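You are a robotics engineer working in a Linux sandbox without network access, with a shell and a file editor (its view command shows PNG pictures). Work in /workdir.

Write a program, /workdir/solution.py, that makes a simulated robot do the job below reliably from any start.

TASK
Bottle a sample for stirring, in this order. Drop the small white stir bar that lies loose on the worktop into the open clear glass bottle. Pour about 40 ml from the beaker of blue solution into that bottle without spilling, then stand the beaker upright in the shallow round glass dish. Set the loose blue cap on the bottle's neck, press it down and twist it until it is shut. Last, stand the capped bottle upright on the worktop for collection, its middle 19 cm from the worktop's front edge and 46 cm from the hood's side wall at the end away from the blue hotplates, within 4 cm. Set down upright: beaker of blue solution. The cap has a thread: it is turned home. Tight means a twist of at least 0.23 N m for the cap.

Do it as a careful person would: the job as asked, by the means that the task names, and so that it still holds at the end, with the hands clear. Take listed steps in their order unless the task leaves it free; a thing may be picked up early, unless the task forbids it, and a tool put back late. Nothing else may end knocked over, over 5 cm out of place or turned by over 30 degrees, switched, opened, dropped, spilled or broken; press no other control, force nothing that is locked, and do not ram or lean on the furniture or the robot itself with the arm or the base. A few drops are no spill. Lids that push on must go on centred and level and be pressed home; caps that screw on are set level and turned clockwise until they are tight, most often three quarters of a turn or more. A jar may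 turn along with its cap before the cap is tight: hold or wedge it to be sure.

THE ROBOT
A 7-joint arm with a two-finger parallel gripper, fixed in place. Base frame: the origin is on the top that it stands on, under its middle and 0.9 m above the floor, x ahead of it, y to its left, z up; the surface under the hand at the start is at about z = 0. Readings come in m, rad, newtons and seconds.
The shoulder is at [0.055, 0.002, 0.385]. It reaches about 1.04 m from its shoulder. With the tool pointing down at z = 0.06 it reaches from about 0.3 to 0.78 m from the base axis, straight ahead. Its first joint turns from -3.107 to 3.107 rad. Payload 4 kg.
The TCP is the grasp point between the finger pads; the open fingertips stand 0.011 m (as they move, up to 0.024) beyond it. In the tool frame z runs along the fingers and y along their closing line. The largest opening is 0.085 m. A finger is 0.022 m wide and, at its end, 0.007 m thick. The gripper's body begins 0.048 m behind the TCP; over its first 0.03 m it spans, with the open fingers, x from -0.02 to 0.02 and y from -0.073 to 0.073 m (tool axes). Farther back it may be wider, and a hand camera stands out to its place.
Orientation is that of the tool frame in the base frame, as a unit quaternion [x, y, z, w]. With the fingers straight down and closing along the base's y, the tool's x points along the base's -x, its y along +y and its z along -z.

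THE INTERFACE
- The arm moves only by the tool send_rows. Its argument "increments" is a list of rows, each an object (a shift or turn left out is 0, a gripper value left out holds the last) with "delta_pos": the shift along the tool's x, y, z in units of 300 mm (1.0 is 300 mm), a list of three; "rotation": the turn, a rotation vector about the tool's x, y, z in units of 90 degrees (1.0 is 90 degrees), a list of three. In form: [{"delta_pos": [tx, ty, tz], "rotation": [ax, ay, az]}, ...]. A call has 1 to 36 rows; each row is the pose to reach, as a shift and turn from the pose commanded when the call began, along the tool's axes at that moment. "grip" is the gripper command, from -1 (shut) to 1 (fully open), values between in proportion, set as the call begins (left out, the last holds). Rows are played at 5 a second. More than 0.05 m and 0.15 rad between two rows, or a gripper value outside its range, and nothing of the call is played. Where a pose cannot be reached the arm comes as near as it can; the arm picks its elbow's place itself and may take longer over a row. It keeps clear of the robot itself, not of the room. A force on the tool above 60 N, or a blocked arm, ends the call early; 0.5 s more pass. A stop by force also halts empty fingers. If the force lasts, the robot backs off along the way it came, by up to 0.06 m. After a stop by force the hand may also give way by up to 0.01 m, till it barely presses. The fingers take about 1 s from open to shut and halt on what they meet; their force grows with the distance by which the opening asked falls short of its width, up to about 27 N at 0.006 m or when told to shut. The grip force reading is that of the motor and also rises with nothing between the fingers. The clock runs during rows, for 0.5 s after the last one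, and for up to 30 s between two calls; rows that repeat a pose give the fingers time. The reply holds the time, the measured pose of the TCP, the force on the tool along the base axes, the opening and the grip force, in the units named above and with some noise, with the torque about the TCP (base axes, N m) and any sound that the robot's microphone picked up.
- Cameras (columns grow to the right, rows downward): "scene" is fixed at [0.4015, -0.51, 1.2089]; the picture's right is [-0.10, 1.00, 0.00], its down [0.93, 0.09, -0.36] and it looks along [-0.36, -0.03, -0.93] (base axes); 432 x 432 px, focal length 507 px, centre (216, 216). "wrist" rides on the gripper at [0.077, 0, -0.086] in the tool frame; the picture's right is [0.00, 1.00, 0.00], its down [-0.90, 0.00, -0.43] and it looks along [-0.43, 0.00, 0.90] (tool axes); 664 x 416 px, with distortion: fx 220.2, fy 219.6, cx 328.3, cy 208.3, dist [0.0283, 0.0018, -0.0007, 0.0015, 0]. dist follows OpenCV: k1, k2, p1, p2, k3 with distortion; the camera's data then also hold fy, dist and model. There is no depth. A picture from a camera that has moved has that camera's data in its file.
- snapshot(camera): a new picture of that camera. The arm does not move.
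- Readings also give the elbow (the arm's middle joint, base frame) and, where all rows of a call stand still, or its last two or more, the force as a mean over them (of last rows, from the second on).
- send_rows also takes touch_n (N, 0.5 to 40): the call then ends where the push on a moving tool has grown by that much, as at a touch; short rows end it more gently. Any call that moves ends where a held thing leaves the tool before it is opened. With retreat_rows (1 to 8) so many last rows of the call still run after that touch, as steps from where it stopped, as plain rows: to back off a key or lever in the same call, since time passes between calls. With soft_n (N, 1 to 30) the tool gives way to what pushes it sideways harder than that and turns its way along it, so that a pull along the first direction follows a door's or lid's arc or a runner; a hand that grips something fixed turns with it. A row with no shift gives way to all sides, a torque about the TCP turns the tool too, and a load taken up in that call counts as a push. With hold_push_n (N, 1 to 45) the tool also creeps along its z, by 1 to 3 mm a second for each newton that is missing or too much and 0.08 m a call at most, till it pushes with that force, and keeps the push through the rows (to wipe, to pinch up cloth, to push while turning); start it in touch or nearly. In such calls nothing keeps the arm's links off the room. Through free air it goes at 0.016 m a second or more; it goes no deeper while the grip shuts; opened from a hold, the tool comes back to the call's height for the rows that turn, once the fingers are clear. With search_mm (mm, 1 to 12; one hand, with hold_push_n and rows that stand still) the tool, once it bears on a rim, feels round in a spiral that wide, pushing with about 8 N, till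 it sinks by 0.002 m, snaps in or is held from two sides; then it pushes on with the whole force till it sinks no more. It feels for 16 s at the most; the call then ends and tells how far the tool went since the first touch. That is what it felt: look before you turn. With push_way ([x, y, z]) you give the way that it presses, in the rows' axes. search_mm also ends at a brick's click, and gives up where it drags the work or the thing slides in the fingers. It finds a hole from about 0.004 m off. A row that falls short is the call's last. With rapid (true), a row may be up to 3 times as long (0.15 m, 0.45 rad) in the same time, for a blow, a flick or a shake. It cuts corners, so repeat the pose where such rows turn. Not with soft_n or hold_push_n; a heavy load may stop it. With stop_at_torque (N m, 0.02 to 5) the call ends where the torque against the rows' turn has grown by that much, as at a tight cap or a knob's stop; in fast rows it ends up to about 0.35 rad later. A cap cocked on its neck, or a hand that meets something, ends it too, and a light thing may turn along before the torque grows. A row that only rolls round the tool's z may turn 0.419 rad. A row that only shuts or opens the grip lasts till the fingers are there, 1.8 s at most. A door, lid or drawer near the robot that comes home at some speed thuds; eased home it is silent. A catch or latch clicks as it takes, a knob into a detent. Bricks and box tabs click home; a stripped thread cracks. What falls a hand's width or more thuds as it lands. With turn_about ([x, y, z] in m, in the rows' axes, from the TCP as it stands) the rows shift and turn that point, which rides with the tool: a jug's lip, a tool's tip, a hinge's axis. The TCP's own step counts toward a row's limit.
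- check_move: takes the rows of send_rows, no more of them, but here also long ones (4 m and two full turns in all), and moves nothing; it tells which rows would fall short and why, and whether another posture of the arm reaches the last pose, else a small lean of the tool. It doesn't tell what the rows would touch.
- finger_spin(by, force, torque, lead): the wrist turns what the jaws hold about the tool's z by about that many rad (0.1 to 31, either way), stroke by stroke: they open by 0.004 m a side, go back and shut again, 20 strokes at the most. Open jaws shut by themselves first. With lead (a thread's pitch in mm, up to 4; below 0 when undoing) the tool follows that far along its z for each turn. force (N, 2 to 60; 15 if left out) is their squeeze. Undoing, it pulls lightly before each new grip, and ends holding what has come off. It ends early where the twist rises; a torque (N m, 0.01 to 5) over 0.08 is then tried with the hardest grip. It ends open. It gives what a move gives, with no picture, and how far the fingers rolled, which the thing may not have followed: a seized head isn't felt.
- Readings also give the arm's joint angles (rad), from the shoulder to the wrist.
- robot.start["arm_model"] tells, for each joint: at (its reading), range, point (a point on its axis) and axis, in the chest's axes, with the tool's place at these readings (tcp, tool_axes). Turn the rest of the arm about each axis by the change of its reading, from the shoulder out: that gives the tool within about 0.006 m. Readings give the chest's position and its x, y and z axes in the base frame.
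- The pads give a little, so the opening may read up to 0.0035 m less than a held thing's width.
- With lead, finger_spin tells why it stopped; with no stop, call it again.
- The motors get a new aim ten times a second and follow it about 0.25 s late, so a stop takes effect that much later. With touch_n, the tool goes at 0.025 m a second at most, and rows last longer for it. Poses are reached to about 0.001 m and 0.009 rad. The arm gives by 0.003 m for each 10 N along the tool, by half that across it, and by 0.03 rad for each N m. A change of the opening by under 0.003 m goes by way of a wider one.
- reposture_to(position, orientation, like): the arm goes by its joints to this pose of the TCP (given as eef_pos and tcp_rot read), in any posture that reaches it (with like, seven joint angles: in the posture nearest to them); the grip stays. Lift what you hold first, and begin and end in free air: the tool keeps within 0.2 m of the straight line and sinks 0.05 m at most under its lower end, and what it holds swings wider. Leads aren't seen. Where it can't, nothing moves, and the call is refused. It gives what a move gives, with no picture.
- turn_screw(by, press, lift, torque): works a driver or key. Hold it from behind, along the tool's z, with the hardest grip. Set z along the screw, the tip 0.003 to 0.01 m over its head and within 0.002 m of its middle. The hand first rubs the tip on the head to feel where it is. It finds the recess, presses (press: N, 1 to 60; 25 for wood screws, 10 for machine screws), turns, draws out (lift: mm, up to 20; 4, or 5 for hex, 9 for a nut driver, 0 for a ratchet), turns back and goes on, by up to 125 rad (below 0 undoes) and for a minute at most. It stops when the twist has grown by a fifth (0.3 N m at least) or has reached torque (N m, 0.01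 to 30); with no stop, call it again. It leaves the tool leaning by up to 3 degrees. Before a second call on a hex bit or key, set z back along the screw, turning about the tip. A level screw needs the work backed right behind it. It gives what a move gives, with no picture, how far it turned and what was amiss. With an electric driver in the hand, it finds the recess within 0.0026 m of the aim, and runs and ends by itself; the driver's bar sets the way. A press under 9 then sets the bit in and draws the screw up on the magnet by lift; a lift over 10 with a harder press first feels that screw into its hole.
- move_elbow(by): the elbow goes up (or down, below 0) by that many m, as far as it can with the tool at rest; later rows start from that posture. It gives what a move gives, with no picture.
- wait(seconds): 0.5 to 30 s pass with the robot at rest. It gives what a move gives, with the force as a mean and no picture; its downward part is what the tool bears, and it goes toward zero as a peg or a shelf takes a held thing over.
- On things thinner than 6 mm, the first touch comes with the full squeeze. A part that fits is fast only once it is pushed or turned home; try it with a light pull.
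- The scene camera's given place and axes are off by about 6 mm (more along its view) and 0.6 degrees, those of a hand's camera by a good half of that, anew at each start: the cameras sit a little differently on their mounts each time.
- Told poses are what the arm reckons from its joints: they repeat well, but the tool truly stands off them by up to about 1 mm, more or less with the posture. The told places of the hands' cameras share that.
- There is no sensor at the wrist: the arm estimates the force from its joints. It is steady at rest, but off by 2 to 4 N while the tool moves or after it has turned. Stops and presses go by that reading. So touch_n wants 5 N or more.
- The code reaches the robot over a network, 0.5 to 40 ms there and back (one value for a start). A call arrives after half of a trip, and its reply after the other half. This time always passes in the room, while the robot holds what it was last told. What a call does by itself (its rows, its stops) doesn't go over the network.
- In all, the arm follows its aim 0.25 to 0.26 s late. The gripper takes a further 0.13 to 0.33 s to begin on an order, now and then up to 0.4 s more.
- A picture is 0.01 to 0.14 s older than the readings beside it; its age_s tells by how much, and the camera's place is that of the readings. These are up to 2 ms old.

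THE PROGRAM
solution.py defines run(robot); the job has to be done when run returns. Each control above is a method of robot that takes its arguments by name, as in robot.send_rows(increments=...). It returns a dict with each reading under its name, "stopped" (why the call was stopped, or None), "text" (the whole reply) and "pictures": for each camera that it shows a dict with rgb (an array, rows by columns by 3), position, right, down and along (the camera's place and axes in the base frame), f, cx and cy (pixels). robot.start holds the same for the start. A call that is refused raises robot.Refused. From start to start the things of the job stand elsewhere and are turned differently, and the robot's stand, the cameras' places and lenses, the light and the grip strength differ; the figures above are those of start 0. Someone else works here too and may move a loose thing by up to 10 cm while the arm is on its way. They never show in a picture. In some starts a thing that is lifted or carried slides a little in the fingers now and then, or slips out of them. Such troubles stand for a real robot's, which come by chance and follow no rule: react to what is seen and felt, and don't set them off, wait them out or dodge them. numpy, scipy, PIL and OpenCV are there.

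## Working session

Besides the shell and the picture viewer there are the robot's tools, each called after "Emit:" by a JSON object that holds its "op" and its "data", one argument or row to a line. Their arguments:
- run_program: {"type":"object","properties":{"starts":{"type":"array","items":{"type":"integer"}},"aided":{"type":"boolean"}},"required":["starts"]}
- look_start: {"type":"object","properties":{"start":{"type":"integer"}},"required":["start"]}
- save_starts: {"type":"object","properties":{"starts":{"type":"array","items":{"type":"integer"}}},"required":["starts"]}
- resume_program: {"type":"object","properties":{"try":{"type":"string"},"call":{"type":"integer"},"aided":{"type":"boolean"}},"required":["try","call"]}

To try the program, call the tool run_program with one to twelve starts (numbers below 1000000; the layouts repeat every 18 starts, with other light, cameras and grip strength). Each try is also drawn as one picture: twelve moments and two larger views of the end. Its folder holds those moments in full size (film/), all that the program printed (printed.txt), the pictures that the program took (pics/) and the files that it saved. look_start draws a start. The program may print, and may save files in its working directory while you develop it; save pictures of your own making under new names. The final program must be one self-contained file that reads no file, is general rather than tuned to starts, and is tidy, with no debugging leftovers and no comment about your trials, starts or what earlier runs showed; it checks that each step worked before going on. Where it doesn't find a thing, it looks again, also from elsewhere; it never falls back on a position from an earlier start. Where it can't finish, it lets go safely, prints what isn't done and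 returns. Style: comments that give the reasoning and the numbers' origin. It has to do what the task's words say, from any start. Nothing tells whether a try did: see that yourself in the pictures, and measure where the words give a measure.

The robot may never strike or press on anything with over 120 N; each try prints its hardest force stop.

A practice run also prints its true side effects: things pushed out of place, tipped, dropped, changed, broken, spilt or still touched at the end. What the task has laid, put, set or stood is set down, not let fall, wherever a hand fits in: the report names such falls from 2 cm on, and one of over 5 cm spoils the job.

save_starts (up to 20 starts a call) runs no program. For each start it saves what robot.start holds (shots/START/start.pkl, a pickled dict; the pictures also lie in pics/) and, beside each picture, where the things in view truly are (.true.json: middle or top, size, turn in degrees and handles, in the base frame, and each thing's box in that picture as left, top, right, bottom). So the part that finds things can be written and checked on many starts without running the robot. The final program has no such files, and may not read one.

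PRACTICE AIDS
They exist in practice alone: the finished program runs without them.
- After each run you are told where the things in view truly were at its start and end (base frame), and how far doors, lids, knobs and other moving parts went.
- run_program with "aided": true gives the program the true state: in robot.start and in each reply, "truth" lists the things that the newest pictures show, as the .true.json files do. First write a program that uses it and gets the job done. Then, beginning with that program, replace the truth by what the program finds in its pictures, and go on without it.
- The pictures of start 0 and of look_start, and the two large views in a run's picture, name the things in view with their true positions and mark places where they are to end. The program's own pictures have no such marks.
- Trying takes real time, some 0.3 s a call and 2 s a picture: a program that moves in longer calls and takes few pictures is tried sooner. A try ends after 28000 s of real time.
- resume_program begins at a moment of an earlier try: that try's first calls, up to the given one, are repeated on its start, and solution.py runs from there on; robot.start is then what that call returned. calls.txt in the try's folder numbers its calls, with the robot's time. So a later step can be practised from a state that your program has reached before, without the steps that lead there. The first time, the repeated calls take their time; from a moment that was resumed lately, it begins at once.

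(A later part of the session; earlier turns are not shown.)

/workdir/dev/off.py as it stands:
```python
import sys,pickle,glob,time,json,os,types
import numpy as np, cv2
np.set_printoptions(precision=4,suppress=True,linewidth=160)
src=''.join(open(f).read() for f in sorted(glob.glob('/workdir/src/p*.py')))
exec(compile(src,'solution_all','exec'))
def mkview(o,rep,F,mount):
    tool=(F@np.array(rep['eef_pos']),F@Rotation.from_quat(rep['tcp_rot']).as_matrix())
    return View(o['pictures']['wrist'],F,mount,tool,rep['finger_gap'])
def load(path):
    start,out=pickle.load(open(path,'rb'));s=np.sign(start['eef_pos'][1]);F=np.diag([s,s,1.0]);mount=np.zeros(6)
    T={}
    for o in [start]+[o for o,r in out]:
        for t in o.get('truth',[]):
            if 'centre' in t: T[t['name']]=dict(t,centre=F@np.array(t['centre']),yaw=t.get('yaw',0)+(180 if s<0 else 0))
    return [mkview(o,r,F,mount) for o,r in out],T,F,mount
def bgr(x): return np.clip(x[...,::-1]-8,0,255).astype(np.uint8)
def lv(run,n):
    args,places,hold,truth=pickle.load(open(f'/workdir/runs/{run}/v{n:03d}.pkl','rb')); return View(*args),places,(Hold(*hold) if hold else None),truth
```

```bash
cd /workdir; grep -n "LOOK\|>>\|CALL take\|END plan\|FOUND\|thud\|sound" runs/048_start215/log.txt | sed -n 12,60p | cut -c1-260; awk '/LOOK 13/,/LOOK 16/' runs/048_start215/log.txt | cut -c1-230; cat dev/vm.py
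```

```text
29:LOOK 12
30:FOUND {'beaker': [0.1158, 0.5798], 'dish': [0.0033, 0.7348], 'bottle': [0.0179, 0.5486], 'cap': [0.0094, 0.6203], 'bar': [0.0347, 0.2581]} {'beaker': 96, 'bar': -21} mount [-0.1, -1.3, 2.6, -1.7, 6.5, -4.8] goal [0.021 0.604 0.   ]
31:>> Next: drop the stir bar into the bottle.
34:END plan cost 0.0065 10.6s
38:LOOK 13
41:LOOK 14
49:  82.5 [0.0279, 0.2652, 0.2165] az135 l-24 gap 0.0 ff 25.6 F [-0.2, -2.5, -1.4] Tz 0.0 heard: thud stopped in row 11: the held thing left the tool; the commanded pose is now the measured one q [1.321, 0.651, -0.831, 2.032, 0.6, 1.178, -0.168]
50:>> Trouble: the arm was stopped: stopped in row 11: the held thing left the tool; the commanded pose is now the measured one.
56:LOOK 15
59:LOOK 16
62:LOOK 17
64:LOOK 18
66:LOOK 19
68:LOOK 20
70:LOOK 21
72:LOOK 22
74:LOOK 23
76:LOOK 24
79:LOOK 25
81:LOOK 26
82:FOUND {'beaker': [0.1157, 0.5799], 'dish': [0.0033, 0.7351], 'bottle': [0.018, 0.5487], 'cap': [0.0097, 0.6205], 'bar': [0.075, 0.2223]} {'beaker': 96, 'bar': -55} mount [0.0, -0.9, 3.0, -0.1, 6.6, -4.3] goal [0.021 0.604 0.   ]
83:>> Next: drop the stir bar into the bottle.
86:END plan None 0.5s
88:>> Trouble: there is no clear way to the bar.
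94:LOOK 27
97:LOOK 28
99:LOOK 29
101:LOOK 30
103:LOOK 31
105:LOOK 32
107:LOOK 33
109:LOOK 34
111:LOOK 35
114:LOOK 36
116:LOOK 37
118:LOOK 38
119:FOUND {'beaker': [0.1157, 0.5799], 'dish': [0.0033, 0.7354], 'bottle': [0.0178, 0.5488], 'cap': [0.0093, 0.6206], 'bar': [0.0751, 0.2218]} {'beaker': 96, 'bar': -56} mount [-0.0, -0.8, 1.5, -0.5, 6.1, -4.6] goal [0.021 0.604 0.   ]
120:>> Next: drop the stir bar into the bottle.
123:END plan None 0.4s
125:>> Trouble: there is no clear way to the bar.
131:LOOK 39
134:LOOK 40
137:LOOK 41
139:LOOK 42
141:LOOK 43
143:LOOK 44
145:LOOK 45
147:LOOK 46
149:LOOK 47
LOOK 13
END undisturbed True 0.7s
  74.6 [0.028, 0.2647, 0.0897] az135 l-24 gap 0.0304 ff 0.1 F [2.0, 1.7, 0.1] Tz -0.37 q [1.463, 0.929, -0.627, 2.093, 0.862, 0.902, -0.393]
LOOK 14
CALL sight ['bar']
END sight ([0.0337, 0.2596, 0.007], np.float32(0.99)) 0.1s
END approach  12.6s
CALL feel_down [10]
  78.1 [0.0276, 0.2651, 0.0298] az135 l-24 gap 0.0304 ff 0.1 F [0.3, -2.8, 0.3] Tz 0.14 q [1.525, 1.065, -0.524, 2.072, 0.983, 0.792, -0.485]
END feel_down 0.0009460192198520109 0.0s
  79.4 [0.0275, 0.2653, 0.0303] az135 l-24 gap 0.0096 ff 35.1 F [0.1, -2.4, 1.3] Tz 0.16 q [1.525, 1.063, -0.524, 2.072, 0.983, 0.792, -0.485]
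  82.5 [0.0279, 0.2652, 0.2165] az135 l-24 gap 0.0 ff 25.6 F [-0.2, -2.5, -1.4] Tz 0.0 heard: thud stopped in row 11: the held thing left the tool; the commanded pose is now the measured one q [1.321, 0.651, -0.831, 2.032, 0.6, 1.
>> Trouble: the arm was stopped: stopped in row 11: the held thing left the tool; the commanded pose is now the measured one.
CALL empty_hand []
  83.4 [0.028, 0.2652, 0.2165] az135 l-24 gap 0.0 ff 25.2 F [-0.7, -2.1, -1.2] Tz 0.03 q [1.321, 0.651, -0.831, 2.032, 0.6, 1.178, -0.168]
  85.3 [0.028, 0.2652, 0.2164] az135 l-24 gap 0.0851 ff 0.1 F [-0.7, -1.8, -1.9] Tz -0.01 q [1.321, 0.651, -0.831, 2.032, 0.6, 1.178, -0.168]
END empty_hand  0.0s
  88.1 [-0.0224, 0.3881, 0.2475] az90 l15 gap 0.0851 ff 0.0 F [0.7, -0.9, -1.2] Tz -0.3 q [1.318, 0.358, -0.641, 2.152, 0.616, 0.522, -0.84]
LOOK 15
  92.9 [0.0676, 0.3654, 0.253] az20 l20 gap 0.0851 ff 0.1 F [2.5, 0.5, -0.5] Tz -0.45 q [1.267, 0.445, -0.754, 2.08, 0.834, 0.948, -2.206]
  93.8 [0.0675, 0.3653, 0.2529] az20 l20 gap 0.0851 ff 0.2 F [2.2, 0.7, -0.1] Tz -0.47 q [1.269, 0.445, -0.754, 2.08, 0.834, 0.948, -2.206]
LOOK 16
LOOK 130
  642.5 [0.1331, 0.5801, 0.2165] az150 l30 gap 0.0851 ff 0.1 F [-0.2, -0.9, 0.8] Tz -0.02 q [0.593, 1.328, -1.492, 1.44, 1.004, 1.098, 0.684]
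LOOK 131
  645.3 [0.3132, 0.4387, 0.2777] az165 l15 gap 0.0851 ff 0.0 F [-0.6, -2.5, 0.7] Tz -0.1 q [0.333, 1.002, -1.267, 1.377, 0.693, 1.361, 1.353]
  646.2 [0.3134, 0.4399, 0.2761] az165 l15 gap 0.0851 ff 0.1 F [-0.8, -2.7, 0.8] Tz 0.02 q [0.337, 1.005, -1.265, 1.375, 0.695, 1.36, 1.353]
LOOK 132
  648.4 [0.2959, 0.2534, 0.2793] az160 l12 gap 0.0851 ff 0.0 F [0.5, -1.3, 0.2] Tz 0.1 q [-0.192, 0.808, -1.433, 1.916, 0.646, 1.176, 1.323]
LOOK 133
  650.9 [0.1457, 0.3937, 0.2192] az180 l25 gap 0.0851 ff 0.1 F [-1.5, -2.1, -0.2] Tz 0.13 q [0.37, 1.072, -1.319, 1.773, 0.661, 1.107, 1.307]
LOOK 134
FOUND {'beaker': [0.1159, 0.5798], 'dish': [0.0032, 0.7353], 'bottle': [0.0177, 0.5487], 'cap': [0.0093, 0.6207], 'bar': [0.0748, 0.222]} {'beaker': 96, 'bar': -55} mount [-0.1, -0.9, 2.0, -0.6, 6.1, -4.2] goal [0.021 0.604 0.   ]
>> Next: drop the stir bar into the bottle.
CALL approach ['bar']
CALL plan []
END plan None 0.5s
END approach  0.5s
>> Trouble: there is no clear way to the bar.
CALL empty_hand []
  676.0 [0.1456, 0.3936, 0.2191] az180 l25 gap 0.0851 ff 0.1 F [-3.4, -3.8, 0.0] Tz -0.03 q [0.368, 1.072, -1.319, 1.775, 0.661, 1.105, 1.307]
  676.7 [0.1456, 0.3936, 0.2191] az180 l25 gap 0.0851 ff 0.0 F [-3.5, -3.7, -0.0] Tz -0.01 q [0.368, 1.072, -1.319, 1.775, 0.661, 1.105, 1.307]
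END empty_hand  0.0s
  680.3 [0.0089, 0.3969, 0.2476] az90 l15 gap 0.0851 ff 0.0 F [1.2, 0.6, -0.8] Tz -0.17 q [1.302, 0.34, -0.529, 2.147, 0.49, 0.485, -0.628]
LOOK 135
  685.0 [0.0988, 0.3738, 0.2531] az20 l20 gap 0.0851 ff 0.0 F [2.8, 1.3, -0.7] Tz -0.52 q [1.415, 0.372, -0.421, 2.086, 0.714, 0.81, -1.99]
  685.9 [0.0988, 0.3736, 0.2529] az20 l20 gap 0.0851 ff 0.1 F [3.0, 0.8, -0.2] Tz -0.52 q [1.415, 0.372, -0.421, 2.086, 0.714, 0.812, -1.988]
LOOK 136
  688.3 [-0.089, 0.5271, 0.2326] az30 l20 gap 0.0851 ff 0.0 F [3.1, 0.5, -0.8] Tz -0.3 q [1.663, 0.826, -0.684, 1.454, 0.906, 1.215, -2.091]
  689.2 [-0.0874, 0.5267, 0.2332] az30 l20 gap 0.0851 ff 0.0 F [1.3, 0.8, -1.1] Tz -0.34 q [1.658, 0.822, -0.686, 1.459, 0.908, 1.211, -2.082]
LOOK 137
  691.8 [0.1366, 0.5815, 0.2529] az40 l20 gap 0.0851 ff 0.1 F [1.2, -1.3, -1.0] Tz -0.25 q [1.169, 0.77, -0.721, 1.506, 0.951, 1.021, -1.517]
LOOK 138
  694.0 [-0.0026, 0.7181, 0.2306] az70 l25 gap 0.0851 ff 0.0 F [2.4, 0.0, -1.1] Tz -0.23 q [1.408, 1.019, -0.794, 1.143, 1.114, 1.011, -1.119]
LOOK 139
  695.8 [0.0394, 0.8258, 0.2155] az100 l40 gap 0.0851 ff 0.2 F [0.1, -1.1, -0.5] Tz -0.08 q [1.201, 1.197, -0.932, 1.054, 1.216, 0.607, -0.469]
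LOOK 140
  697.8 [0.2093, 0.7754, 0.2361] az90 l35 gap 0.0851 ff 0.1 F [0.2, -1.5, 0.1] Tz -0.08 q [0.937, 1.148, -1.007, 1.101, 1.138, 0.731, -0.37]
LOOK 141
  699.8 [0.2642, 0.6723, 0.2575] az130 l30 gap 0.0851 ff 0.0 F [0.0, -1.0, 1.5] Tz -0.18 q [0.665, 1.283, -1.403, 0.976, 0.902, 1.183, 0.717]
LOOK 142
  701.6 [0.1294, 0.6381, 0.2178] az150 l30 gap 0.0851 ff 0.0 F [-0.4, -1.6, 0.5] Tz 0.04 q [0.737, 1.319, -1.414, 1.196, 0.911, 1.138, 0.805]
LOOK 143
  704.0 [0.31, 0.4964, 0.2778] az165 l15 gap 0.0851 ff 0.0 F [-1.6, -2.0, 1.0] Tz 0.07 q [0.461, 1.173, -1.461, 1.183, 0.915, 1.536, 1.246]
LOOK 144
  706.4 [0.2927, 0.3082, 0.2805] az160 l12 gap 0.0851 ff 0.1 F [-2.3, -2.5, 0.2] Tz -0.02 q [-0.028, 0.897, -1.456, 1.81, 0.73, 1.244, 1.183]
  707.3 [0.2928, 0.3093, 0.2793] az160 l12 gap 0.0851 ff 0.0 F [-0.6, -1.3, 0.8] Tz 0.15 q [-0.023, 0.901, -1.452, 1.808, 0.73, 1.246, 1.183]
LOOK 145
  709.7 [0.1421, 0.4488, 0.219] az-180 l25 gap 0.0851 ff 0.1 F [-1.6, -3.3, -1.2] Tz 0.02 q [0.485, 1.168, -1.365, 1.599, 0.738, 1.215, 1.26]
LOOK 146
FOUND {'beaker': [0.1158, 0.5797], 'dish': [0.0035, 0.735], 'bottle': [0.018, 0.5487], 'cap': [0.0095, 0.6203], 'bar': [0.0752, 0.2219]} {'beaker': 96, 'bar': -55} mount [0.0, -1.5, 2.9, -2.4, 6.6, -4.4] goal [0.021 0.604 0.   ]
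>> Next: drop the stir bar into the bottle.
CALL approach ['bar']
CALL plan []
END plan None 0.5s
END approach  0.5s
>> Trouble: there is no clear way to the bar.
CALL empty_hand []
  734.4 [0.142, 0.4487, 0.2188] az180 l25 gap 0.0851 ff 0.1 F [-1.6, -4.1, -0.4] Tz 0.04 q [0.485, 1.166, -1.365, 1.6, 0.738, 1.211, 1.26]
  735.1 [0.142, 0.4487, 0.2188] az180 l25 gap 0.0851 ff 0.0 F [-1.8, -4.2, 0.2] Tz 0.01 q [0.485, 1.166, -1.365, 1.6, 0.738, 1.211, 1.26]
END empty_hand  0.0s
>> Not done: drop the stir bar into the bottle; pour 40 ml into the bottle; stand the beaker in the dish; set the cap on the bottle; tighten the cap; stand the bottle at its place; see that bottle and bar are at rest.
# usage: vm.py cols scale crop|- run:n,n,n ...
exec(open('/workdir/dev/off.py').read())
cols,sc,crop=int(sys.argv[1]),float(sys.argv[2]),sys.argv[3]; ims=[]
for a in sys.argv[4:]:
    run,ns=a.split(':')
    for n in map(int,ns.split(',')):
        im=bgr(lv(run,n)[0].rgb)
        if crop!='-': x0,y0,x1,y1=map(int,crop.split(',')); im=im[y0:y1,x0:x1]
        im=cv2.resize(im,None,fx=sc,fy=sc,interpolation=cv2.INTER_CUBIC if sc>1 else cv2.INTER_AREA); cv2.putText(im,f'{run[:14]} {n}',(3,14),0,0.45,(0,0,255),1); ims.append(im)
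while len(ims)%cols: ims.append(ims[0]*0)
cv2.imwrite('/workdir/view/a.png',np.vstack([np.hstack(ims[i:i+cols]) for i in range(0,len(ims),cols)]))
```

```bash
cd /workdir; python3 dev/vm.py 2 1.0 - 048_start215:13,15,24,25,26,146; ls runs/048_start215 | grep -v pkl; ls runs/048_start215/film | head -20
```

```text
calls.txt
film
film.png
log.txt
pics
printed.txt
solution.py
00_0s.png
01_19s.png
02_70s.png
03_93s.png
04_142s.png
05_171s.png
06_256s.png
07_320s.png
08_436s.png
09_519s.png
10_651s.png
11_735s.png
```

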